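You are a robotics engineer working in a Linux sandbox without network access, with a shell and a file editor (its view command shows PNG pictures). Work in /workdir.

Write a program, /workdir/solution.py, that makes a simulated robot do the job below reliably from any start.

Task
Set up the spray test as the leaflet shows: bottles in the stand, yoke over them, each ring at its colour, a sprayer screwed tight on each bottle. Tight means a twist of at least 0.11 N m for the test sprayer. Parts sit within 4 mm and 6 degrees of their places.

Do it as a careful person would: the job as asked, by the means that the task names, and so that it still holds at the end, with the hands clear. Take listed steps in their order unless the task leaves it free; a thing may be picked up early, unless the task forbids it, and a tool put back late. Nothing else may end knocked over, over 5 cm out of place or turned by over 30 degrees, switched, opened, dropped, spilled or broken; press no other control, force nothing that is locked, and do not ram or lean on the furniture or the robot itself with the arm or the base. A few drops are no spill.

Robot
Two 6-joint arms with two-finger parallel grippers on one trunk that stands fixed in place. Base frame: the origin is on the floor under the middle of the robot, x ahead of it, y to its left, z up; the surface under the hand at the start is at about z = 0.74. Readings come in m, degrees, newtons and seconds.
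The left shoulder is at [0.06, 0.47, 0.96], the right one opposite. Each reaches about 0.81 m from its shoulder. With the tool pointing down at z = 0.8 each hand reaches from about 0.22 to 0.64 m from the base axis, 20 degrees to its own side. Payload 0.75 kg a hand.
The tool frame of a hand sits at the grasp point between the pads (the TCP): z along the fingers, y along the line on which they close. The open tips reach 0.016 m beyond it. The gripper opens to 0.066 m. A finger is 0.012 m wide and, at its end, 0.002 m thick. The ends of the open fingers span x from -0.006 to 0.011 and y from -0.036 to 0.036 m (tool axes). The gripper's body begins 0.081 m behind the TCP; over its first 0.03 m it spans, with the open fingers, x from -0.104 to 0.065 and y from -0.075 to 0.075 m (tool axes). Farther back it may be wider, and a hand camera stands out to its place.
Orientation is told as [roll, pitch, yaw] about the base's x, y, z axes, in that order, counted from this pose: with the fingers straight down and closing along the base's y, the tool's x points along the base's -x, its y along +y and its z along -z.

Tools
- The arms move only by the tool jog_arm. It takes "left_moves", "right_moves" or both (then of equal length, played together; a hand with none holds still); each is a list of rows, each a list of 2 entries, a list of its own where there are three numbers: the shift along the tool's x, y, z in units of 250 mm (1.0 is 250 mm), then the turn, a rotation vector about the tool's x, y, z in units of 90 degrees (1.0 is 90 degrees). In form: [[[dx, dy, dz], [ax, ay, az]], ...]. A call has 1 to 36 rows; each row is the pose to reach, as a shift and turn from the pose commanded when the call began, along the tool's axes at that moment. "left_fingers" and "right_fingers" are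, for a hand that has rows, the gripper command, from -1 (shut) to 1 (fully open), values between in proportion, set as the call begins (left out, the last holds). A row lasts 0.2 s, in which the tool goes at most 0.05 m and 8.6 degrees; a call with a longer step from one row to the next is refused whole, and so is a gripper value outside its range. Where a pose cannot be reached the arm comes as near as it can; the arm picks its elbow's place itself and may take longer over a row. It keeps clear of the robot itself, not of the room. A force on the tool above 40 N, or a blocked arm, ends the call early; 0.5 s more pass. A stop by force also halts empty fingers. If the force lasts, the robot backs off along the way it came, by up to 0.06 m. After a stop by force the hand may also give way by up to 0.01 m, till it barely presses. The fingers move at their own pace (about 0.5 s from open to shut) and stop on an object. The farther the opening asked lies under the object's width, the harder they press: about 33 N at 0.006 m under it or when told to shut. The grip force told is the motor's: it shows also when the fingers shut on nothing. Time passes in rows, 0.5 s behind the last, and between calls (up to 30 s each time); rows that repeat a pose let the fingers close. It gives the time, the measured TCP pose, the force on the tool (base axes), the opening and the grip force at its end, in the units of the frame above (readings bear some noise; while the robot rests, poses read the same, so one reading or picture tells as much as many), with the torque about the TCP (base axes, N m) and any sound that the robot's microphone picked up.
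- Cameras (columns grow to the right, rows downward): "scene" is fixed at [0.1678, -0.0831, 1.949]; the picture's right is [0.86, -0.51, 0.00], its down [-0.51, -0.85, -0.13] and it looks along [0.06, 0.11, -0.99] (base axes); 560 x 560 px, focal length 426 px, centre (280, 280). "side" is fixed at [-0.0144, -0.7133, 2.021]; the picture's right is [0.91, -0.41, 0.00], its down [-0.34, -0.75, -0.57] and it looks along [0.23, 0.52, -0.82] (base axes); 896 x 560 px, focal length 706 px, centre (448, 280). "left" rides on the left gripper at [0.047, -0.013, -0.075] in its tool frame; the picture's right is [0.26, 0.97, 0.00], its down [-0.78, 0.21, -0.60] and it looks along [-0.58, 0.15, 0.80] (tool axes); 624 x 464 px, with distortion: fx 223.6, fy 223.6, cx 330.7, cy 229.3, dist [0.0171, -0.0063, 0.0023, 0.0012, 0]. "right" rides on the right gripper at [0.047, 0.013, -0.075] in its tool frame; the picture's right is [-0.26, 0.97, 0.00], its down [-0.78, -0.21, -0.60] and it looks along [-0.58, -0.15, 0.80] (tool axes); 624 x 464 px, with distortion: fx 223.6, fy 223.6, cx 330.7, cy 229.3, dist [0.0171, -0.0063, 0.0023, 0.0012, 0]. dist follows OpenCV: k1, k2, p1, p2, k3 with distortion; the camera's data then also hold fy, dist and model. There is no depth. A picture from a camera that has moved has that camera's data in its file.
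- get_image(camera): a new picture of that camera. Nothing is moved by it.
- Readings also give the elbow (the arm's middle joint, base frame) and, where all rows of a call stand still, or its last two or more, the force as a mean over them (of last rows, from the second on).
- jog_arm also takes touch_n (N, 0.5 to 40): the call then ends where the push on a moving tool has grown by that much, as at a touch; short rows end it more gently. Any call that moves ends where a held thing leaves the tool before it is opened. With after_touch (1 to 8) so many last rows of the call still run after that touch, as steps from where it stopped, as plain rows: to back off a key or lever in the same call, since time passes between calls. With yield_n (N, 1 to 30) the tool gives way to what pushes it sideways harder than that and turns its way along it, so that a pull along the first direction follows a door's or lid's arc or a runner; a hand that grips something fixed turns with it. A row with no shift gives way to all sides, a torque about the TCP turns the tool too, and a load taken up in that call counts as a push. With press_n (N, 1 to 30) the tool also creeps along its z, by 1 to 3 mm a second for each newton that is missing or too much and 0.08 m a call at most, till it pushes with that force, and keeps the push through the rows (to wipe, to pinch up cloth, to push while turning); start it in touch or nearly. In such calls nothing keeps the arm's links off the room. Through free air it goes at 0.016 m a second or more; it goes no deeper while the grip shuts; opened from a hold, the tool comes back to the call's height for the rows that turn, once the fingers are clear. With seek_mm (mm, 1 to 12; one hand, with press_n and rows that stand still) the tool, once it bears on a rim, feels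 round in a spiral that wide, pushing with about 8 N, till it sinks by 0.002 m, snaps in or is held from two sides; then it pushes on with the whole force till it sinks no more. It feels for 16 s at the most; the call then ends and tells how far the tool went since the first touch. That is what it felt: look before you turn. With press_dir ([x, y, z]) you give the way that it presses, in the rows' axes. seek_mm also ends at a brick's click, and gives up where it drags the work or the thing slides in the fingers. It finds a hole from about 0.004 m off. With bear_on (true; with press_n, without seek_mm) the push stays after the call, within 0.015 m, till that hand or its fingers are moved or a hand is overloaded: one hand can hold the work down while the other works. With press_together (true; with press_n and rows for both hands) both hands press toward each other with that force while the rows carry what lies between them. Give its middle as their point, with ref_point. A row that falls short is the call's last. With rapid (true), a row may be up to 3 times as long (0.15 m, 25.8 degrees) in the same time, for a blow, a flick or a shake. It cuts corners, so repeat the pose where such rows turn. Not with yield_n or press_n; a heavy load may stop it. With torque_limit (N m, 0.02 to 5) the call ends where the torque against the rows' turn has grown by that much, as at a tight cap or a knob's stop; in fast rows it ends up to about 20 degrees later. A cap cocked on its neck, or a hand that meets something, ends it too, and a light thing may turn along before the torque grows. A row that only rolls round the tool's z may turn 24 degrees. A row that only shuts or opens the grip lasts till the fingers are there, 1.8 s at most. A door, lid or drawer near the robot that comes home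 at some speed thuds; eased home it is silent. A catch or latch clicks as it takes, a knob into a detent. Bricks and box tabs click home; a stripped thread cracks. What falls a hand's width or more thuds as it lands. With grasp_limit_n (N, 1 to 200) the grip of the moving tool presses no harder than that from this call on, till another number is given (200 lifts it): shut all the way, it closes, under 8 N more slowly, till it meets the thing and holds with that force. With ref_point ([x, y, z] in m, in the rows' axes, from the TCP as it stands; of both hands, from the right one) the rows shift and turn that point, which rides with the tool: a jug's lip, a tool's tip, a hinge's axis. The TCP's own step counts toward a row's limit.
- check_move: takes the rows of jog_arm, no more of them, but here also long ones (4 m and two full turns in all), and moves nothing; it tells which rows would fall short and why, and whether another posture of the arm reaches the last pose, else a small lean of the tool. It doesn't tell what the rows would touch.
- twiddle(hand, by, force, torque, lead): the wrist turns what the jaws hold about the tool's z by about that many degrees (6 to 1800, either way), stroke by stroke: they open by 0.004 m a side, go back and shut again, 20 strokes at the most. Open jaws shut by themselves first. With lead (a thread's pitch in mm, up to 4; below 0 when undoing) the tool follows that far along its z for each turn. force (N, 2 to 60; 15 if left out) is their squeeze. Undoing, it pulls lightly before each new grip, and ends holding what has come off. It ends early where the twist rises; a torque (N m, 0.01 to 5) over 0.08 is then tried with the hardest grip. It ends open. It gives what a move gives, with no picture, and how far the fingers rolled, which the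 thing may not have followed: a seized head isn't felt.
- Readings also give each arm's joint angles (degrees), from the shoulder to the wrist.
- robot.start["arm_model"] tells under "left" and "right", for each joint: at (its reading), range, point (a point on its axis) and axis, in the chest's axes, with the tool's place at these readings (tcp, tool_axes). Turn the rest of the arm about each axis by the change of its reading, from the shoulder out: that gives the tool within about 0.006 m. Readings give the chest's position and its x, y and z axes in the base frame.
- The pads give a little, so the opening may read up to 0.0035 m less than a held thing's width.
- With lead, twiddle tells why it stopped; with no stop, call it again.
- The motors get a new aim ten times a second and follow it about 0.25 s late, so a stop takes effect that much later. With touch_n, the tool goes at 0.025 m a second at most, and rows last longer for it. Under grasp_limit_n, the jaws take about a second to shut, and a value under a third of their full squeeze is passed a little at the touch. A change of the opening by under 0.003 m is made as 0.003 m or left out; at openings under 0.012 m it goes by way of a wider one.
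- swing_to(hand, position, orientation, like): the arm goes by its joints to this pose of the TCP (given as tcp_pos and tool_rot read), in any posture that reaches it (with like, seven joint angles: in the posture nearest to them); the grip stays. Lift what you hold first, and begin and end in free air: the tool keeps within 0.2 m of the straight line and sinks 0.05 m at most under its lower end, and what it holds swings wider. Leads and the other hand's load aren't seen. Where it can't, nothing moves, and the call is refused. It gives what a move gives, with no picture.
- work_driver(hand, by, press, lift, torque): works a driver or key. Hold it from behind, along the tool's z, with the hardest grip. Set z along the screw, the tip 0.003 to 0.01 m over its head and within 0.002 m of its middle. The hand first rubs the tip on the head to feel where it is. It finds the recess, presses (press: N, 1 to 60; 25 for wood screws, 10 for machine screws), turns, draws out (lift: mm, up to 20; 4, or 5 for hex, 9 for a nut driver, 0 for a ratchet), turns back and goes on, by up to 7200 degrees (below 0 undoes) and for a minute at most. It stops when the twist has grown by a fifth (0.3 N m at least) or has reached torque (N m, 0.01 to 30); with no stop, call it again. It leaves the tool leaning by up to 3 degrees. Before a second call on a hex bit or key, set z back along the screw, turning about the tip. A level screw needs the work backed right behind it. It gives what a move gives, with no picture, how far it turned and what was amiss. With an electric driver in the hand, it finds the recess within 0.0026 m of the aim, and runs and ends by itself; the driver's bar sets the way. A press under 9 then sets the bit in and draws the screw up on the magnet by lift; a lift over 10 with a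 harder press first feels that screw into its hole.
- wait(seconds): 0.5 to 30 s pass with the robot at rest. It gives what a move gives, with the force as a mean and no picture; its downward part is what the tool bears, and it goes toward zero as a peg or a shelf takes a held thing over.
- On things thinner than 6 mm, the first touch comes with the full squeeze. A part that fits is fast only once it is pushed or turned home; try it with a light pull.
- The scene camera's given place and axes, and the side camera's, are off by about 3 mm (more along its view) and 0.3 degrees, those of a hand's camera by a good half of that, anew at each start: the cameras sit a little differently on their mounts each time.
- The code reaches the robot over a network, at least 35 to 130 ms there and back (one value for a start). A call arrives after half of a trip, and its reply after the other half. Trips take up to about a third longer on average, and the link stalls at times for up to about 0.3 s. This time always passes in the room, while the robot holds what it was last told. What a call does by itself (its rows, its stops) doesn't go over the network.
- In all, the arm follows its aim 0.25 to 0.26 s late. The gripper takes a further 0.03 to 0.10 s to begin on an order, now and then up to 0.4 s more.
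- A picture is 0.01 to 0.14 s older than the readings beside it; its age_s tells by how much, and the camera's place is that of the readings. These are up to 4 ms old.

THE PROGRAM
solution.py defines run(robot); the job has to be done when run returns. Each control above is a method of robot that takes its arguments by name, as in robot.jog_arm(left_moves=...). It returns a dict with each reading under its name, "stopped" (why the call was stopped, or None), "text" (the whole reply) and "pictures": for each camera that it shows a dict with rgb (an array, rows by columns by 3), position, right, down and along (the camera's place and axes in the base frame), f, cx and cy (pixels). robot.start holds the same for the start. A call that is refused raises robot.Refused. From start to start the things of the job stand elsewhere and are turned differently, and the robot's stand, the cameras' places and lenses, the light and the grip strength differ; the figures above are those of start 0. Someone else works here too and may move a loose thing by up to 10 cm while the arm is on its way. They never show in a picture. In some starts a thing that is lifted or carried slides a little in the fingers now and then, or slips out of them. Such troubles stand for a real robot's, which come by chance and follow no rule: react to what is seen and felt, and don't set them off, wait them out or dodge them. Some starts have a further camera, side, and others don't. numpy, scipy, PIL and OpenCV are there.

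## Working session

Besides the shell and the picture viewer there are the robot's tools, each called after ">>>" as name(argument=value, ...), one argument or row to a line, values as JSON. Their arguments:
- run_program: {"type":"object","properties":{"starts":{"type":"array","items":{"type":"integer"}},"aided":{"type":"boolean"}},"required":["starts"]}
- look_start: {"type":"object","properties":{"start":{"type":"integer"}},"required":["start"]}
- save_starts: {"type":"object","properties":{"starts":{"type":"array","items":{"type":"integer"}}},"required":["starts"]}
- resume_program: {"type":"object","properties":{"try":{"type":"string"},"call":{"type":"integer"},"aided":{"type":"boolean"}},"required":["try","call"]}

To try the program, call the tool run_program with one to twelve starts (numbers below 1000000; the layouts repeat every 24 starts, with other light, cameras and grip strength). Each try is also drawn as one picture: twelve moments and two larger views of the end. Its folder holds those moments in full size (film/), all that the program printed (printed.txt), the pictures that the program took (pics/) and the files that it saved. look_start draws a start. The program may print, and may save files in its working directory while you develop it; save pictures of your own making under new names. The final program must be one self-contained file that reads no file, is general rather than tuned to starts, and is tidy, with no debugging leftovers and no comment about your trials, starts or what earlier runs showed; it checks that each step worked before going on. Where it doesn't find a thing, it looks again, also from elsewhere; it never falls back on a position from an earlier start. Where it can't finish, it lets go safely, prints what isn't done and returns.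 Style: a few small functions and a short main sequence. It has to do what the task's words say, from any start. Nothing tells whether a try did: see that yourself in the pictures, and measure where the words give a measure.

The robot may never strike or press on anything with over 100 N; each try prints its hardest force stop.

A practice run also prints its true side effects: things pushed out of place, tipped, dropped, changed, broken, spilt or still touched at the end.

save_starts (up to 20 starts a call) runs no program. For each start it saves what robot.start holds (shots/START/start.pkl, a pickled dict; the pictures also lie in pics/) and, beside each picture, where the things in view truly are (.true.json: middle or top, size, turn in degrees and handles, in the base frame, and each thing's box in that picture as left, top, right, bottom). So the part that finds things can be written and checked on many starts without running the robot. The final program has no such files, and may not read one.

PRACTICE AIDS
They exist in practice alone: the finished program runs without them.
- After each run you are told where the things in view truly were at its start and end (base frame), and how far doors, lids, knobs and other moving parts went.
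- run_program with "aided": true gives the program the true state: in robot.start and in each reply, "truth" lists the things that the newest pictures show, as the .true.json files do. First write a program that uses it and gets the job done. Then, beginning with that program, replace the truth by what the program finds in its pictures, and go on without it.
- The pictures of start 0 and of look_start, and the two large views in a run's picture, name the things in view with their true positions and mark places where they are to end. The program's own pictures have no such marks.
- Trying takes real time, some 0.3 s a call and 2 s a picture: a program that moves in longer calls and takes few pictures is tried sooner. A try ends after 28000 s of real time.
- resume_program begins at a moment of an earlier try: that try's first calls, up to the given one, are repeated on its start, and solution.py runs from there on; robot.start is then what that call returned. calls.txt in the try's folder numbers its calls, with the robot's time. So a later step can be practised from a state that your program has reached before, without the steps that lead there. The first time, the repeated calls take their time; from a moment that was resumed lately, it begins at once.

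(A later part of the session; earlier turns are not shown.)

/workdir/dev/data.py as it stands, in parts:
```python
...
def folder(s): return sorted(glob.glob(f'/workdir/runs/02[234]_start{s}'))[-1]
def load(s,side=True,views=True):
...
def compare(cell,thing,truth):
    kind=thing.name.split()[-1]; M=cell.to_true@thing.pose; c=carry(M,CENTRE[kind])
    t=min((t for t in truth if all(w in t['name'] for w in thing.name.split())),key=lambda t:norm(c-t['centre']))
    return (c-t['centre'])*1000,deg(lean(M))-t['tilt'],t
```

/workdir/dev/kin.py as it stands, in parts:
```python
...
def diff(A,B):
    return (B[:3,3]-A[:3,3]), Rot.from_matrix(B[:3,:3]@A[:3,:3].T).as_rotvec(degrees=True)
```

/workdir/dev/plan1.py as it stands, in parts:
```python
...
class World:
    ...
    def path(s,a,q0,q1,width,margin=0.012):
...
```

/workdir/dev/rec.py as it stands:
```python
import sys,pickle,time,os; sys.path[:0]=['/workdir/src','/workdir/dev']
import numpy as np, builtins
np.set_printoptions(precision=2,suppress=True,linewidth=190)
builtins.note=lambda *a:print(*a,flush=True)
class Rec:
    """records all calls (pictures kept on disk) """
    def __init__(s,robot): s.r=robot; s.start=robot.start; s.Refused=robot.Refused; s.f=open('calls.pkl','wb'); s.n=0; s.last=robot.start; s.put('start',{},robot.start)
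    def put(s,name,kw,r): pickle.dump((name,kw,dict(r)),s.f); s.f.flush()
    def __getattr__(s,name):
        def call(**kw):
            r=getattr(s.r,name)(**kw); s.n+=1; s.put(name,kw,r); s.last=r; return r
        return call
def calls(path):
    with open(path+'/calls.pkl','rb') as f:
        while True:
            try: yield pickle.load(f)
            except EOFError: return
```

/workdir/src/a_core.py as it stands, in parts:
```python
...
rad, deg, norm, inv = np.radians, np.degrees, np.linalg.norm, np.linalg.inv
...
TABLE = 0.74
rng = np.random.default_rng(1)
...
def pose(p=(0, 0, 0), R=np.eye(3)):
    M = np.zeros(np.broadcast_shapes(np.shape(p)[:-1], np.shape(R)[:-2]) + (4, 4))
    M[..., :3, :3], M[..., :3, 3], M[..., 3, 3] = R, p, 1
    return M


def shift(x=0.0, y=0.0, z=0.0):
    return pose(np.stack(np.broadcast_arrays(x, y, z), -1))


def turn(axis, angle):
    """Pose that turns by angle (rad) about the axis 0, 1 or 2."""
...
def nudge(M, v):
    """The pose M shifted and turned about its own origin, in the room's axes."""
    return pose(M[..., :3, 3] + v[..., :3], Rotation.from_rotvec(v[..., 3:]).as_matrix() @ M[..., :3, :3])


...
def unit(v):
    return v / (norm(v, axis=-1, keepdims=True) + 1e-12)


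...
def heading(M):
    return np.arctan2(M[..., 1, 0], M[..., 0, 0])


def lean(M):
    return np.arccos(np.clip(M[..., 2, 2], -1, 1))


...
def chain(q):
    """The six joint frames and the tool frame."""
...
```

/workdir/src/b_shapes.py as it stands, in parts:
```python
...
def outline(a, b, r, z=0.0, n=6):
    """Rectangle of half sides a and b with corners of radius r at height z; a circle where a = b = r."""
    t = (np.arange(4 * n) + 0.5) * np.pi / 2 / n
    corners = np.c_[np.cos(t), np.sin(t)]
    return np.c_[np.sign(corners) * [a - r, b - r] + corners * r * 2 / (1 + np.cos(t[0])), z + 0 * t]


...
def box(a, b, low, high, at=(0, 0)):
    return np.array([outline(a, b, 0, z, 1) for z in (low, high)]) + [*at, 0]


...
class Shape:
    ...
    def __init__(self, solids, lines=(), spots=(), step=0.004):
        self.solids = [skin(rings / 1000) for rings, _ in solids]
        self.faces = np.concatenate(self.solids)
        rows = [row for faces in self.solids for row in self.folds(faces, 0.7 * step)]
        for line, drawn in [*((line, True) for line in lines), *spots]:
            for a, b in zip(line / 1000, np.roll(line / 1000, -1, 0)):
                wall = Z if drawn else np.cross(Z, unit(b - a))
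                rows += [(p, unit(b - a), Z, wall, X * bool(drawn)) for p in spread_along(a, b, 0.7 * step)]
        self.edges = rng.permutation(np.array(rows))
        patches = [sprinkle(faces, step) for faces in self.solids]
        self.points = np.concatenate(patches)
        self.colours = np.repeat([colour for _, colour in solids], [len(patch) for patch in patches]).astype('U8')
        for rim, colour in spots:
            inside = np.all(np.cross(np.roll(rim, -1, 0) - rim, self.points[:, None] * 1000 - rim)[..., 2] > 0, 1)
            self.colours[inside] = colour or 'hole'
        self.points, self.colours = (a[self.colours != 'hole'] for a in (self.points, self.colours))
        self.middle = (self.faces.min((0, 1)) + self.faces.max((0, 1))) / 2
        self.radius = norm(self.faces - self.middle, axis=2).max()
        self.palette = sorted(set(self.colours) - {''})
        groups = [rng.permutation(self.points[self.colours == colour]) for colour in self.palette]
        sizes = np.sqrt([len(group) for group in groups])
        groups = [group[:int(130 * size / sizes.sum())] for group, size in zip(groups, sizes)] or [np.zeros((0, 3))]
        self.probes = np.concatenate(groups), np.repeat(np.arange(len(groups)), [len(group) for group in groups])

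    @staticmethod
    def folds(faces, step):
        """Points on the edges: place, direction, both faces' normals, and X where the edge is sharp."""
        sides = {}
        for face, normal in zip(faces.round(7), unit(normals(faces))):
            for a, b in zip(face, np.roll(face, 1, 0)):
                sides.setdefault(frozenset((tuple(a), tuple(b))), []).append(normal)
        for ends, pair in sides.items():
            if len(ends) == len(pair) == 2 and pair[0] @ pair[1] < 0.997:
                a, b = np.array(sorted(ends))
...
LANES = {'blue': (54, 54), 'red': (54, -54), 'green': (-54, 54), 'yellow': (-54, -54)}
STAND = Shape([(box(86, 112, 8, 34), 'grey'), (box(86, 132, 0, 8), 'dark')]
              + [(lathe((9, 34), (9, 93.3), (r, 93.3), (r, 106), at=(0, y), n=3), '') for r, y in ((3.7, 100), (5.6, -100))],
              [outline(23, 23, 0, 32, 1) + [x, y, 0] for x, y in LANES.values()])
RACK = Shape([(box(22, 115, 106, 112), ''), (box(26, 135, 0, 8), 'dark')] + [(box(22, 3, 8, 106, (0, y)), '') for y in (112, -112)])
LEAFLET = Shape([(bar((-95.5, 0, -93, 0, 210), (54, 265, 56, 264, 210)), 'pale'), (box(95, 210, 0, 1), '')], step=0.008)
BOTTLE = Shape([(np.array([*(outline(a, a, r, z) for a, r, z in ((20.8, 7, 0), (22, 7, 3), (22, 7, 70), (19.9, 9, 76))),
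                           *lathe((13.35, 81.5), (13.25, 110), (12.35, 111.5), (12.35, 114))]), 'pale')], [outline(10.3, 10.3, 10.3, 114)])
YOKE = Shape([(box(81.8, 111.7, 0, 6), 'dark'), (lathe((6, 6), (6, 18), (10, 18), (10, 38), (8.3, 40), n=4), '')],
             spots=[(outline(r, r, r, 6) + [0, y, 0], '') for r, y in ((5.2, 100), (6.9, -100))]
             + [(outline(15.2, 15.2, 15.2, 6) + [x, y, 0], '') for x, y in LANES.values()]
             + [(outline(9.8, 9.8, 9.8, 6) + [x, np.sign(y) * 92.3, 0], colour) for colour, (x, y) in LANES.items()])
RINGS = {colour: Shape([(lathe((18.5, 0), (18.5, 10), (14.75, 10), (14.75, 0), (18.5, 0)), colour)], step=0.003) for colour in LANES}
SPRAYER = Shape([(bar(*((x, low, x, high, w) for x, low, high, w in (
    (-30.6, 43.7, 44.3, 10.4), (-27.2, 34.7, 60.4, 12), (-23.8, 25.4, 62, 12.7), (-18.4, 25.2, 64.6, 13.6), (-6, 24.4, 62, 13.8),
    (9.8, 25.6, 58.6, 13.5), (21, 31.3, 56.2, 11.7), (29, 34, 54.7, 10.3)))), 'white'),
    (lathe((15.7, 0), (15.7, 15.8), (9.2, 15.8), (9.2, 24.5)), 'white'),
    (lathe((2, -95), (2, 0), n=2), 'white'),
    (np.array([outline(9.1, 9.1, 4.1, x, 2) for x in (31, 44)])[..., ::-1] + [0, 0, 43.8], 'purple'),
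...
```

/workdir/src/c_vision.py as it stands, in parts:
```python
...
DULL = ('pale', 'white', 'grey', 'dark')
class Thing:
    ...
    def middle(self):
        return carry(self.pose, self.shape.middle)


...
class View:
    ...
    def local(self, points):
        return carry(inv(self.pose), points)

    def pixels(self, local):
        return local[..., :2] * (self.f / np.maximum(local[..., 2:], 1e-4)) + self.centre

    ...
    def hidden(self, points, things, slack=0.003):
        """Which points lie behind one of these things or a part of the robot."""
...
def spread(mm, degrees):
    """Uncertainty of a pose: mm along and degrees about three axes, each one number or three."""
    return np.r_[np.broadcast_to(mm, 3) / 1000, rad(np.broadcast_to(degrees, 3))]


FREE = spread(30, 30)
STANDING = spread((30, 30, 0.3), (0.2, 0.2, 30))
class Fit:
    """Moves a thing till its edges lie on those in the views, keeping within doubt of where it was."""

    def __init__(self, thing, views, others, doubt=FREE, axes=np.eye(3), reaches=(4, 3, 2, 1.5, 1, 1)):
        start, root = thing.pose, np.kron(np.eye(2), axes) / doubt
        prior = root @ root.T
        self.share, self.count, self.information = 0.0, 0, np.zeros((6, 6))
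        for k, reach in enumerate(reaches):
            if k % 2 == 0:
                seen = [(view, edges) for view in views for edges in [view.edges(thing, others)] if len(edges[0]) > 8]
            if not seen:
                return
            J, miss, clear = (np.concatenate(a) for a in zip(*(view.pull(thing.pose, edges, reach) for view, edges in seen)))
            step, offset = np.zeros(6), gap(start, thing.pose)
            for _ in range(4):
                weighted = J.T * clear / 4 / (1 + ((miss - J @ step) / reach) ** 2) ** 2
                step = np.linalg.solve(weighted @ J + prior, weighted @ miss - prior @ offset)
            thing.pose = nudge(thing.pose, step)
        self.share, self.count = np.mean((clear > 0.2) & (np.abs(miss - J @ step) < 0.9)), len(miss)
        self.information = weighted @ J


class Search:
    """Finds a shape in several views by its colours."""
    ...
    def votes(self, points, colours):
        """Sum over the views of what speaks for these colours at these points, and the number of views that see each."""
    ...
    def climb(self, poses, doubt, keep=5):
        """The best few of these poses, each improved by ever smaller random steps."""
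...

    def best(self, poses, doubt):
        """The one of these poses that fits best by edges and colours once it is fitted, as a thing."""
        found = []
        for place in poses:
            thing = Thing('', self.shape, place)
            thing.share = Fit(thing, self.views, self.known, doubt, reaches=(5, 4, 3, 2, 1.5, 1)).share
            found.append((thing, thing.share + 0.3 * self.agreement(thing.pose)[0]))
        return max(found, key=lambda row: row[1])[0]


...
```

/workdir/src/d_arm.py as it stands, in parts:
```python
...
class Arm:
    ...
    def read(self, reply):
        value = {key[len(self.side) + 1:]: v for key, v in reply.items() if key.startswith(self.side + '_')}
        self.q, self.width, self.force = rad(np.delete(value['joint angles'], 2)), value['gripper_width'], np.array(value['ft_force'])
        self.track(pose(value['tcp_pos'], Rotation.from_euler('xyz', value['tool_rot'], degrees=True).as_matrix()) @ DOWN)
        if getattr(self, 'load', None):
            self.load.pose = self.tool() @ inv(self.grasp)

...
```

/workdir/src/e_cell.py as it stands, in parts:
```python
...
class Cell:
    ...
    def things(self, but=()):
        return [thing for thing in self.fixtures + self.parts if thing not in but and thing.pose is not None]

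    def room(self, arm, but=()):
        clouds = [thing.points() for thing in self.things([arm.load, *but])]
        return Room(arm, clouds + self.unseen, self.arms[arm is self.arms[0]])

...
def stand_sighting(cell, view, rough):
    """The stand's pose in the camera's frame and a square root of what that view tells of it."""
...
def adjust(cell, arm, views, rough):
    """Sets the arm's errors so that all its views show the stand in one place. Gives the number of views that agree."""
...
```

```bash
cd /workdir; python3 - <<'EOF'
s=open('src/c_vision.py').read()
s=s.replace('''    """Moves a thing till its edges lie on those in the views, keeping within doubt of where it was."""

    def __init__(self, thing, views, others, doubt=FREE, axes=np.eye(3), reaches=(4, 3, 2, 1.5, 1, 1)):
        start, root = thing.pose, np.kron(np.eye(2), axes) / doubt
        prior = root @ root.T
''','''    """Moves a thing till its edges lie on those in the views, keeping within doubt (told in a frame) of where it was."""

    def __init__(self, thing, views, others, doubt=FREE, frame=None, reaches=(4, 3, 2, 1.5, 1, 1)):
        start, root = thing.pose, np.eye(6)
        if frame is not None:
            root[:3, 3:] = np.cross(np.eye(3), start[:3, 3] - frame[:3, 3])
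            root = np.kron(np.eye(2), frame[:3, :3].T) @ root
        prior = root.T / doubt ** 2 @ root
''')
s=s.replace('''    def best(self, poses, doubt):''','''    def best(self, poses, doubt, frame=None):''').replace("self.known, doubt, reaches=(5, 4, 3, 2, 1.5, 1)).share","self.known, doubt, frame, (5, 4, 3, 2, 1.5, 1)).share")
open('src/c_vision.py','w').write(s)
s=open('src/b_shapes.py').read()
s=s.replace('''              [outline(23, 23, 0, 32, 1) + [x, y, 0] for x, y in LANES.values()])''','''              [outline(23, 23, 0, 32, 1) + [x, y, 0] for x, y in LANES.values()])
STAND.cut([outline(25, 25, 0, 0, 1) + [x, y, 0] for x, y in LANES.values()])''')
s=s.replace('''        for rim, colour in spots:
            inside = np.all(np.cross(np.roll(rim, -1, 0) - rim, self.points[:, None] * 1000 - rim)[..., 2] > 0, 1)
            self.colours[inside] = colour or 'hole'
        self.points, self.colours = (a[self.colours != 'hole'] for a in (self.points, self.colours))
''','''        for rim, colour in spots:
            self.colours[self.within(rim)] = colour
        self.cut([rim for rim, colour in spots if not colour])
''')
s=s.replace('''    @staticmethod
    def folds''','''    def within(self, rim):
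        return np.all(np.cross(np.roll(rim, -1, 0) - rim, self.points[:, None] * 1000 - rim)[..., 2] > 0, 1)

    def cut(self, rims):
        for rim in rims:
            outside = ~self.within(rim)
            self.points, self.colours = self.points[outside], self.colours[outside]

    @staticmethod
    def folds''')
s=s.replace('''+ [(box(22, 3, 8, 106, (0, y)), '') for y in (112, -112)])''','''+ [(box(22, 3, 8, 106, (0, y)), '') for y in (112, -112)])
RACK.cut([outline(8, 8, 8) + [0, y, 0] for y in (-84, -28, 28, 84)])''')
open('src/b_shapes.py','w').write(s)
EOF
cat > src/f_find.py <<'EOF'
from e_cell import *


# ---------------------------------------------------------------- finding the parts

SIDEWAYS = turn(0, np.pi / 2)
RESTS = {BOTTLE: [pose(), SIDEWAYS], SPRAYER: [pose(), SIDEWAYS, inv(SIDEWAYS)]}
SURE = 0.55  # share of a part's edges that has to be found


def anchors(cell, search, colour):
    """The points over the table that have this colour of the shape's in most views, with their scores."""
    found = [np.zeros((0, 3))]
    for view, (maps, _) in zip(search.views, search.maps):
        rays = view.rays(np.argwhere(maps[colour] > 0.4)[:, ::-1] * 2.0) @ view.pose[:3, :3].T
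        rays = rays[rays[:, 2] < -0.1]
        rays, eye = rays / rays[:, 2:], view.pose[:3, 3]
        rays = rng.permutation(rays[cell.over_table(eye + rays * (TABLE + 0.03 - eye[2]), -0.04)])[:50]
        found.append((eye + rays[:, None] * (TABLE + np.arange(0.004, 0.19, 0.004) - eye[2])[:, None]).reshape(-1, 3))
    points = np.concatenate(found)
    points = points[cell.over_table(points, -0.02)]
    total, seen = search.votes(points, colour)
    score, best = total / (seen + 2), []
    while len(best) < 12 and len(score) and score.max() > 0.2:
        best.append((score.max(), points[score.argmax()], colour))
        score[norm(points - best[-1][1], axis=1) < np.clip(0.5 * search.shape.radius, 0.02, 0.04)] = -1
    return best


def guesses(shape, anchor, colour, n, tilts):
    """Poses that bring some point of that colour to the anchor, tilted about so much from a way that the shape rests."""
    rests = np.array(RESTS.get(shape, [pose()]))
    M = turn(2, rng.uniform(-np.pi, np.pi, n)) @ rests[rng.integers(len(rests), size=n)]
    M = nudge(M, np.c_[np.zeros((n, 3)), rng.normal(size=(n, 3)) * rng.choice(tilts, (n, 1))])
    return pose(anchor) @ M @ pose(-rng.choice(shape.points[shape.colours == shape.palette[colour]], n))


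def lowest(shape, poses):
    return (poses[..., 2, :3] @ shape.points[::7].T).min(-1) + poses[..., 2, 3]


def match_at(search, anchor, colour):
    """The best fit of a shape at an anchor. It is tried resting on the table, then at any height, then at any tilt."""
    shape, found = search.shape, []
    for n, tilts, steps in ((800, [0], spread((5, 5, 0), (0, 0, 8))), (800, [0], spread(5, (0, 0, 8))), (4000, [0.15, 0.5, 2], spread(5, 8))):
        poses = guesses(shape, anchor, colour, n, tilts)
        if not steps[2]:
            poses[:, 2, 3] += TABLE - lowest(shape, poses)
        poses = poses[lowest(shape, poses) > TABLE - 0.008]
        if len(poses):
            found.append(search.best(search.climb(poses, steps, 3), FREE))
            if shape is BOTTLE:
                found.append(search.best(found[-1].pose @ turn(2, rad([-30, 30])), FREE))
        best = max(found, key=lambda thing: thing.share)
        if best.share > 0.66:
            break
    return best


def best_views(views, point, count):
    """The views that see a point nearest and from the most different directions."""
    views = [view for view in views if view.inside(view.pixels(view.local(point)), 20) and not view.hidden(point[None], [])[0]]
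    sights, chosen = np.array([view.pose[:3, 3] - point for view in views]).reshape(-1, 3), []
    merit = np.array([view.f for view in views]) / norm(sights, axis=1).clip(0.25)
    for _ in range(min(count, len(views))):
        chosen.append(merit.argmax())
        merit *= norm(unit(sights) - unit(sights[chosen[-1]]), axis=1).clip(0, 0.6) + 1e-3
        merit[chosen] = -1
    return [views[k] for k in chosen]


def discover(cell, part, barren):
    """Looks for a part all over the table in the present views. barren gathers the anchors that led to nothing."""
    shape, known = part.shape, cell.things()
    search = Search(shape, cell.views, known)
    keys = [k for k, colour in enumerate(shape.palette) if colour not in DULL] or [0]
    for _, anchor, colour in sorted((row for k in keys for row in anchors(cell, search, k)), key=lambda row: -row[0]):
        views = best_views(cell.views, anchor, 7)
        if len(barren) < 10 and len(views) > 1 and all(norm(anchor - point) > 0.012 for point in barren):
            near = Search(shape, views, known)
            thing = match_at(near, anchor, colour)
            agreement, seen = near.agreement(thing.pose)
            note(part.name, 'anchor', round(_, 2), anchor, 'share %.2f agreement %.2f views %.1f' % (thing.share, agreement, seen))
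            if seen > 1.4 and agreement > 0.2 and thing.share > (0.4 if shape in RINGS.values() and agreement > 0.55 else SURE):
                part.pose, part.share = thing.pose, thing.share
                return refine(cell, part, views)
            barren.append(anchor)


def refine(cell, part, views):
    """Fits a part anew; one that lies about flat on the table is taken to do so exactly."""
    others = cell.things([part])
    part.share = Fit(part, views, others, spread(4, 6), reaches=(2, 1.5, 1, 1)).share
    if part.shape in RINGS.values() and lean(part.pose) > np.pi / 2:
        part.pose = part.pose @ shift(z=0.01) @ turn(0, np.pi)
    if part.shape is not SPRAYER and lean(part.pose) < 0.004 / part.shape.radius and abs(part.pose[2, 3] - TABLE) < 0.004:
        part.pose = shift(*part.pose[:2, 3], TABLE) @ turn(2, heading(part.pose))
        part.share = Fit(part, views, others, STANDING, reaches=(1.5, 1)).share


def missing(cell):
    return [part for part in cell.parts if part.pose is None]


def discover_all(cell):
    barren = {}
    for part in missing(cell):
        discover(cell, part, barren.setdefault(part.shape, []))


def review(cell, views, parts):
    """Forgets the places of those parts that these views show not to be there. Gives those that they do show there."""
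    there = []
    for part in [part for part in parts if part.pose is not None]:
        near = [view for view in best_views(views, part.middle(), 4) if norm(view.pose[:3, 3] - part.middle()) < 0.42]
        seen, others = Thing('', part.shape, part.pose), cell.things([part])
        fit = Fit(seen, near, others, spread(0.6, 1), pose(part.middle()), (1.5, 1))
        if fit.count > 30:
            agreement, visible = Search(part.shape, near, others).agreement(part.pose)
            note('review', part.name, part.middle(), 'count %d share %.2f agreement %.2f visible %.2f' % (fit.count, fit.share, agreement, visible))
            if fit.share > 0.45:
                there.append(part)
            elif visible > 0.5 and (fit.share < 0.3 or agreement < 0):
                part.pose = None
    return there


def list_parts():
    return ([Thing('yoke', YOKE)] + [Thing('bottle', BOTTLE) for _ in LANES] + [Thing('sprayer', SPRAYER) for _ in LANES]
            + [Thing(f'{colour} ring', shape) for colour, shape in RINGS.items()])
EOF
python3 - <<'EOF'
s=open('/workdir/src/e_cell.py').read()
s=s.replace('''    def room(self''','''    def over_table(self, points, margin):
        x, y, _ = np.moveaxis(points - self.stand.pose[:3, 3], -1, 0)
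        return (x > margin - 0.19) & (x < 0.48 - margin) & (np.abs(y) < 0.6 - margin)

    def room(self''')
open('/workdir/src/e_cell.py','w').write(s)
EOF
cat > tmp/t4.py <<'EOF'
import sys; sys.path[:0]=['/workdir/src','/workdir/dev']
from data import *
from f_find import *
import builtins
for s in map(int,sys.argv[1:]):
    cell,truth=load(s,side=s%2==0); cell.parts=list_parts(); t=time.time(); out=[]; sh=[]
    log=[]; builtins.note=lambda *a:log.append(' '.join(map(str,a)))
    discover_all(cell); n=len(log)
    for p in cell.parts:
        if p.pose is not None: refine(cell,p,best_views(cell.views,p.middle(),7))
    t=time.time()-t
    for p in cell.parts:
        d,a,tr=compare(cell,p,truth) if p.pose is not None else (np.ones(3)*99,0,None)
        if norm(d)>2.5 or (abs(a)>3): out+=['%s err %s %.1f'%(p.name,d,a)]
        if p.pose is None: out+=[l for l in log if l.startswith(p.name)]
    print(s,'%.1fs'%t,n,np.array([p.share for p in cell.parts]),out)
    pickle.dump([(p.name,p.pose) for p in cell.parts],open(f'tmp/parts{s}.pkl','wb'))
EOF
export OMP_NUM_THREADS=1 OPENBLAS_NUM_THREADS=1; python3 tmp/t4.py $(seq 0 11) > tmp/o1 & python3 tmp/t4.py $(seq 12 23) > tmp/o2; wait; cat tmp/o1 tmp/o2
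```

```text
0 10.3s 13 [0.9  0.81 0.84 0.77 0.77 0.75 0.76 0.79 0.68 0.67 0.65 0.75 0.74] []
1 11.7s 13 [0.86 0.77 0.8  0.75 0.79 0.81 0.74 0.64 0.6  0.65 0.66 0.67 0.72] []
2 11.4s 14 [0.85 0.71 0.82 0.72 0.71 0.77 0.69 0.77 0.81 0.58 0.68 0.63 0.7 ] ['sprayer err [0.84 0.32 2.41] 0.9']
3 10.1s 13 [0.87 0.76 0.72 0.7  0.75 0.75 0.7  0.73 0.76 0.7  0.7  0.74 0.76] []
4 13.1s 13 [0.81 0.71 0.76 0.69 0.65 0.68 0.67 0.66 0.75 0.55 0.58 0.6  0.47] []
5 14.5s 16 [0.86 0.76 0.71 0.7  0.62 0.64 0.76 0.67 0.6  0.55 0.6  0.66 0.54] []
6 11.0s 13 [0.82 0.75 0.75 0.73 0.7  0.64 0.79 0.63 0.72 0.64 0.67 0.69 0.72] []
7 9.8s 13 [0.92 0.84 0.83 0.74 0.8  0.75 0.77 0.63 0.76 0.7  0.68 0.68 0.74] []
8 13.9s 16 [0.84 0.72 0.76 0.74 0.7  0.71 0.66 0.74 0.66 0.6  0.66 0.65 0.6 ] []
9 9.9s 13 [0.92 0.77 0.79 0.78 0.74 0.7  0.69 0.67 0.76 0.68 0.67 0.68 0.64] []
10 11.7s 13 [0.87 0.81 0.77 0.78 0.81 0.72 0.6  0.72 0.66 0.57 0.69 0.7  0.7 ] []
11 11.4s 13 [0.71 0.7  0.62 0.63 0.72 0.67 0.67 0.68 0.71 0.63 0.55 0.64 0.62] []
12 13.7s 16 [0.87 0.71 0.73 0.71 0.71 0.7  0.61 0.68 0.73 0.67 0.65 0.69 0.65] []
13 10.9s 13 [0.84 0.83 0.8  0.72 0.73 0.68 0.75 0.7  0.61 0.64 0.68 0.73 0.71] ['blue ring err [ 0.14 -2.76  0.16] 0.0']
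14 10.8s 13 [0.88 0.79 0.75 0.69 0.7  0.78 0.77 0.77 0.69 0.65 0.66 0.69 0.71] []
15 12.3s 17 [0.95 0.78 0.79 0.78 0.77 0.73 0.68 0.7  0.76 0.68 0.76 0.8  0.77] []
16 15.5s 17 [0.83 0.68 0.62 0.68 0.75 0.66 0.69 0.75 0.6  0.57 0.66 0.63 0.65] ['bottle err [-1.66  2.13  0.02] 0.0']
17 15.3s 17 [0.87 0.76 0.76 0.77 0.78 0.69 0.6  0.68 0.69 0.64 0.7  0.71 0.68] []
18 12.5s 13 [0.83 0.66 0.57 0.64 0.65 0.7  0.68 0.7  0.62 0.6  0.58 0.59 0.5 ] []
19 12.9s 16 [0.89 0.77 0.78 0.71 0.75 0.7  0.63 0.73 0.7  0.64 0.71 0.65 0.67] []
20 11.6s 14 [0.91 0.78 0.78 0.78 0.74 0.75 0.67 0.63 0.75 0.66 0.71 0.72 0.73] []
21 10.3s 13 [0.89 0.76 0.7  0.71 0.7  0.75 0.66 0.7  0.68 0.54 0.65 0.64 0.58] ['sprayer err [ 0.9  -0.12  2.77] 1.4']
22 9.9s 13 [0.85 0.75 0.81 0.72 0.75 0.76 0.7  0.77 0.76 0.52 0.69 0.73 0.71] []
23 10.1s 14 [0.92 0.8  0.73 0.73 0.76 0.65 0.76 0.73 0.66 0.65 0.65 0.67 0.68] ['sprayer err [ 2.36 -1.54 -2.66] -1.1']
```

```bash
cd /workdir; cat > tmp/t7.py <<'EOF'
import sys; sys.path[:0]=['/workdir/src','/workdir/dev']
from data import *
from f_find import *
import builtins
for s in map(int,sys.argv[1:]):
    cell,truth=load(s); cell.parts=list_parts()
    for p,(n,M) in zip(cell.parts,pickle.load(open(f'tmp/parts{s}.pkl','rb'))): p.pose=M
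    def rep():
        for p in cell.parts: refine(cell,p,best_views(cell.views,p.middle(),7))
        E=np.array([compare(cell,p,truth)[0] for p in cell.parts]); print(s,'rms L %.2f R %.2f'%(np.sqrt((E[:5,:2]**2).sum(1).mean()),np.sqrt((E[5:,:2]**2).sum(1).mean())),'share %.3f'%np.mean([p.share for p in cell.parts]))
    rep()
    for a in cell.arms:
        vs=[v for v in cell.views if v.camera is a]
        adjust(cell,a,vs,False); builtins.note,n=(lambda *a:0),note; adjust(cell,a,vs,False); builtins.note=n
    rep()
EOF
python3 tmp/t7.py 16 18 23 11 4 7
```

```text
16 rms L 1.51 R 0.86 share 0.676
left shares [0.86 0.85 0.86 0.92 0.89 0.88 0.78 0.91 0.93 0.79 0.77 0.   0.81 0.   0.87] misses [1.01 0.84 0.81 1.83 2.59 1.26 1.61 1.44 1.25 0.95 1.41 0.   0.64 0.   1.12]
right shares [0.87 0.78 0.88 0.93 0.89 0.91 0.87 0.92 0.87 0.85 0.72 0.   0.   0.86 0.71] misses [2.32 4.06 4.99 0.48 1.85 0.93 2.08 1.82 2.13 0.67 0.59 0.   0.   2.23 2.33]
16 rms L 0.91 R 0.66 share 0.733
18 rms L 1.01 R 0.92 share 0.640
left shares [0.88 0.81 0.9  0.83 0.89 0.88 0.89 0.89 0.87 0.73 0.48 0.69 0.73 0.88 0.  ] misses [1.1  0.72 2.48 1.5  2.45 2.08 1.22 1.59 1.72 1.51 1.89 3.9  6.92 1.11 0.  ]
right shares [0.91 0.91 0.87 0.9  0.71 0.85 0.75 0.81 0.86 0.77 0.   0.65 0.88 0.   0.  ] misses [1.48 0.97 0.77 0.71 1.1  0.57 2.78 3.7  0.91 1.09 0.   0.98 0.75 0.   0.  ]
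18 rms L 0.52 R 0.83 share 0.679
23 rms L 0.49 R 1.36 share 0.723
left shares [0.79 0.89 0.91 0.89 0.92 0.98 0.91 0.85 0.89 0.   0.   0.83 0.79 0.9  0.7 ] misses [1.46 2.96 2.95 1.39 0.92 1.06 2.35 1.09 1.69 0.   0.   1.33 0.79 0.51 1.29]
right shares [0.94 0.72 0.9  0.93 0.91 0.83 0.95 0.91 0.84 0.59 0.   0.88 0.93 0.   0.84] misses [2.01 3.38 2.2  1.68 1.23 1.77 1.75 1.54 0.94 0.2  0.   1.36 2.06 0.   1.92]
23 rms L 0.45 R 0.79 share 0.753
11 rms L 0.48 R 0.82 share 0.668
left shares [0.88 0.91 0.87 0.89 0.94 0.91 0.91 0.84 0.82 0.74 0.73 0.8  0.87 0.85 0.71] misses [1.44 2.17 2.37 1.83 1.44 1.85 3.42 4.12 3.4  1.03 0.55 0.71 1.36 2.02 0.78]
right shares [0.9  0.94 0.91 0.93 0.91 0.94 0.92 0.95 0.92 0.92 0.   0.81 0.84 0.82 0.78] misses [2.2  5.11 8.02 4.44 1.3  1.42 2.06 2.18 1.25 1.28 0.   1.68 0.74 1.77 2.42]
11 rms L 0.72 R 0.52 share 0.679
4 rms L 1.13 R 0.62 share 0.661
left shares [0.9  0.96 0.89 0.88 0.91 0.9  0.93 0.89 0.94 0.91 0.74 0.   0.   0.84 0.78] misses [1.26 2.25 0.67 1.25 1.21 1.14 1.26 0.79 1.69 1.22 0.8  0.   0.   1.48 1.1 ]
right shares [0.88 0.94 0.87 0.81 0.89 0.75 0.73 0.92 0.87 0.85 0.84 0.83 0.82 0.53 0.76] misses [1.47 0.83 1.44 5.93 1.08 0.95 1.47 2.14 1.22 1.47 0.82 2.12 3.33 3.71 0.85]
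4 rms L 0.98 R 0.73 share 0.670
7 rms L 0.32 R 0.74 share 0.755
left shares [0.9  0.92 0.79 0.81 0.91 0.95 0.9  0.89 0.91 0.84 0.91 0.92 0.93 0.   0.  ] misses [1.76 1.37 5.76 1.7  1.07 2.12 1.39 2.88 1.52 1.01 1.43 1.12 1.89 0.   0.  ]
right shares [0.87 0.89 0.94 0.96 0.92 0.88 0.9  0.95 0.91 0.86 0.78 0.87 0.81 0.7  0.76] misses [0.75 1.26 1.8  0.75 0.81 1.06 1.04 0.63 1.67 1.3  0.68 1.25 4.38 0.34 2.25]
7 rms L 0.13 R 0.57 share 0.766
```

```bash
cd /workdir; cat > tmp/t8.py <<'EOF'
import sys; sys.path[:0]=['/workdir/src','/workdir/dev']
from data import *
from f_find import *
import builtins; builtins.note=lambda *a:0
out=[]
for s in map(int,sys.argv[2:]):
    cell,truth=load(s); cell.parts=list_parts()
    for p,(n,M) in zip(cell.parts,pickle.load(open(f'tmp/parts{s}.pkl','rb'))): p.pose=M
    ages={};  info={'left':[],'right':[]}; lastq={}
    for name,kw,rep in calls(folder(s)):
        if name=='get_image':
            c=kw['camera']
            if c in info: info[c].append((rep['pictures'][c].get('age_s'),lastq[c],rep['text']))
        else:
            for h in info: lastq[h]=rad(np.delete(rep[h+'_joint angles'],2))
    for a in cell.arms:
        vs=[v for v in cell.views if v.camera is a]
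        adjust(cell,a,vs,False)
        S=[stand_sighting(cell,v,False) for v in vs]
        out.append(dict(s=s,side=a.side,mount=a.mount,errors=a.errors,stand=cell.stand.pose,q=np.array([v.q for v in vs]),sight=np.array([x[0] for x in S]),root=np.array([x[1] for x in S]),info=info[a.side]))
pickle.dump(out,open(f'tmp/sight{sys.argv[1]}.pkl','wb'))
EOF
export OMP_NUM_THREADS=1 OPENBLAS_NUM_THREADS=1; python3 tmp/t8.py a $(seq 0 11) & python3 tmp/t8.py b $(seq 12 23); wait
cat > tmp/t9.py <<'EOF'
import sys; sys.path[:0]=['/workdir/src','/workdir/dev']
from data import *
D=sum((pickle.load(open(f'tmp/sight{k}.pkl','rb')) for k in 'ab'),[])
print(D[0]['info'][0][2][:300])
def feats(q,d):
    F=chain(q); ax=[F[j,:,:3,AXES[j]] for j in range(6)]; o=[F[j,:,:3,3] for j in range(6)]
    com=F[6,:,:3,3]-.11*F[6,:,:3,2]
    tq=lambda j,p:(np.cross(p-o[j],-Z)*ax[j]).sum(1)
    hand=[tq(j,com) for j in range(6)]; side=[(np.cross(F[6,:,:3,0],-Z)*ax[j]).sum(1) for j in range(6)]
    way=np.sign(np.diff(np.r_[q[:1],q],axis=0))
    f={}
    for j in (1,2): f['tq',j]=(j,hand[j]/.5); f['wr',j]=(j,tq(j,o[4])/.5)
    for j in (3,4): f['tq',j]=(j,hand[j]/.09); f['sg',j]=(j,np.tanh(hand[j]/.005))
    for j in (3,4,5): f['side',j]=(j,side[j])
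    f['sg',5]=(5,np.tanh(side[5]/.1))
    for j in range(6): f['way',j]=(j,way[:,j]); f['sin',j]=(j,np.sin(q[:,j])); f['cos',j]=(j,np.cos(q[:,j]))
    return f
rows=[]
for d in D:
    flip=np.diag([1.,-1 if d['side']=='left' else 1,1,1]); q=d['q']
    def miss(e,dq=0): return np.einsum('kij,kj->ki',d['root'],gap(d['stand'],nudge(pose(),e[6:12])@flip@chain(q+dq+e[:6])[6]@flip@nudge(d['mount'],e[12:])@d['sight']))
    e=d['errors']; m=miss(e); J=np.array([(miss(e+s*1e-3)-m)*1e3 for s in np.diag(ARM_DOUBT)])
    f=feats(q,d); G=np.array([J[j]/ARM_DOUBT[j]*rad(1)*v[:,None] for j,v in f.values()])
    rows.append((m,J,G,e/ARM_DOUBT,norm(d['root'],axis=(1,2))>0))
names=list(f)
def solve(sel):
    A=[];b=[];parts=[]
    for m,J,G,e,ok in rows:
        Jf=np.r_[J.reshape(18,-1).T,np.eye(18)]; P=np.eye(len(Jf))-Jf@np.linalg.pinv(Jf)
        A.append(P@np.r_[G[sel].reshape(len(sel),m.size).T,np.zeros((18,len(sel)))]); b.append(P@np.r_[m.ravel(),e])
    x=np.linalg.lstsq(np.concatenate(A),-np.concatenate(b),rcond=None)[0]
    r=np.concatenate([norm((bb+a@x)[:-18].reshape(-1,6),axis=1)[row[4]] for a,bb,row in zip(A,b,rows)])
    return x,r
sel=[]; x,r=solve(sel); print('base',np.sqrt((r**2).mean()),np.percentile(r,[50,90,99]))
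for it in range(7):
    k=min((k for k in range(len(names)) if k not in sel),key=lambda k:(solve(sel+[k])[1]**2).mean()); sel.append(k); x,r=solve(sel)
    print([names[k] for k in sel][-1],x,'%.2f'%np.sqrt((r**2).mean()),np.percentile(r,[50,90,99]))
EOF
python3 tmp/t9.py
```

```text
taken
base 1.6748257397747792 [1.29 2.37 4.52]
('cos', 2) [-0.06] 1.65 [1.28 2.36 4.44]
('sg', 5) [-0.06 -0.02] 1.64 [1.28 2.28 4.48]
('way', 3) [-0.05 -0.02 -0.01] 1.64 [1.27 2.29 4.41]
('side', 4) [-0.05 -0.02 -0.01  0.01] 1.64 [1.27 2.31 4.41]
('sg', 4) [-0.05 -0.02 -0.01  0.01 -0.01] 1.63 [1.27 2.32 4.43]
('tq', 2) [-0.05 -0.02 -0.01  0.01 -0.01  0.11] 1.63 [1.26 2.32 4.41]
('way', 5) [-0.05 -0.02 -0.01  0.01 -0.01  0.11  0.01] 1.63 [1.27 2.3  4.41]
```

```bash
cd /workdir; cat >> tmp/t9.py <<'EOF'
R=[]
for d,(m,J,G,e,ok) in zip(D,rows):
    flip=np.diag([1.,-1 if d['side']=='left' else 1,1,1]); er=d['errors']
    for k in np.flatnonzero(ok):
        cam=nudge(pose(),er[6:12])@flip@chain(d['q'][k]+er[:6])[6]@flip@nudge(d['mount'],er[12:])
        g=gap(d['stand'],cam@d['sight'][k])
        R.append(np.r_[norm(m[k]),d['s'],d['side']=='left',k,d['info'][k][0],norm(d['root'][k][:,:3])/1000,g[:3]*1000,deg(g[3:]),deg(d['q'][k]-d['info'][k][1])])
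R=np.array(R); R=R[np.argsort(-R[:,0])]; print(R[:14]); print(R[300:305])
EOF
python3 tmp/t9.py | tail -19
```

```text
[[ 8.02 11.    0.    2.    0.13  7.18  0.33  1.47  1.25  0.55  0.02  0.11  0.06  0.1  -0.09  0.14 -0.03  0.09]
 [ 7.35  8.    1.    9.    0.02  4.81  2.39 -2.68 -1.01 -0.24 -2.16  0.26  0.05  0.01 -0.04  0.06 -0.04  0.08]
 [ 6.74 18.    1.   12.    0.05  5.4   2.08 -0.35 -0.15 -0.45 -2.21  0.25 -0.03  0.04  0.06  0.02 -0.06  0.04]
 [ 6.5  22.    1.   10.    0.04  5.42  1.94 -0.35  0.9  -0.42 -2.31  0.13  0.08 -0.05  0.06  0.02 -0.02  0.08]
 [ 6.28  8.    0.    0.    0.02  6.03  1.73  0.63 -1.9   0.4  -0.82  0.09  0.02  0.02  0.   -0.06 -0.06 -0.  ]
 [ 5.84  4.    0.    3.    0.05  6.79  1.5   0.52 -1.38  0.45 -0.43  0.16 -0.02 -0.02  0.05  0.01 -0.    0.03]
 [ 5.83  7.    1.    2.    0.03  6.26  1.89 -0.4  -2.35 -0.16 -0.69  0.11 -0.01 -0.13  0.14  0.05  0.05 -0.03]
 [ 5.6  12.    0.    0.    0.06  6.22  1.58  0.39 -1.55  0.26 -0.78 -0.07  0.04 -0.05  0.01 -0.06 -0.03  0.  ]
 [ 5.1  11.    0.    1.    0.12  6.6  -0.22 -0.92 -0.68  0.25 -0.08 -0.02 -0.06  0.04  0.09 -0.01  0.    0.05]
 [ 4.99 16.    0.    2.    0.03  6.06 -0.96 -0.81 -0.16 -0.18  0.11 -0.03  0.03 -0.06  0.05  0.15  0.11  0.05]
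 [ 4.88  5.    1.   12.    0.03  4.96 -2.09  0.61  2.78 -0.81  0.81 -0.41 -0.03  0.01 -0.   -0.03  0.01  0.04]
 [ 4.81  1.    1.    9.    0.02  4.33 -2.07 -2.15 -2.61 -0.21  0.48 -0.39  0.11 -0.1   0.23 -0.02  0.1   0.07]
 [ 4.72 12.    0.    6.    0.04  7.11 -0.98 -0.05 -0.97  0.26  0.83  0.13  0.01 -0.07  0.03  0.01  0.02  0.04]
 [ 4.68 21.    0.   14.    0.09  2.66  4.36 -4.04  1.25  0.69 -1.82  0.2   0.   -0.   -0.07  0.07 -0.04  0.03]]
[[ 1.26 17.    0.    3.    0.02  7.27 -0.15  0.33 -0.53  0.09  0.04 -0.06  0.02  0.05  0.03 -0.06 -0.05  0.04]
 [ 1.26 17.    1.    8.    0.04  7.12  0.52 -0.06 -0.16 -0.03 -0.25  0.02 -0.09 -0.01  0.12 -0.01 -0.05  0.05]
 [ 1.26  4.    1.    0.    0.04  5.83  0.05  0.23  0.76  0.15  0.14 -0.06  0.14  0.01 -0.05  0.01 -0.12  0.13]
 [ 1.26  7.    0.    1.    0.03  6.49  0.06  0.19 -0.63  0.12 -0.1  -0.08 -0.06  0.07  0.02  0.05  0.04 -0.03]
 [ 1.26 19.    1.    4.    0.03  6.33  0.3  -0.04 -0.64  0.01 -0.21  0.05 -0.13  0.11 -0.09 -0.06 -0.1  -0.03]]
```

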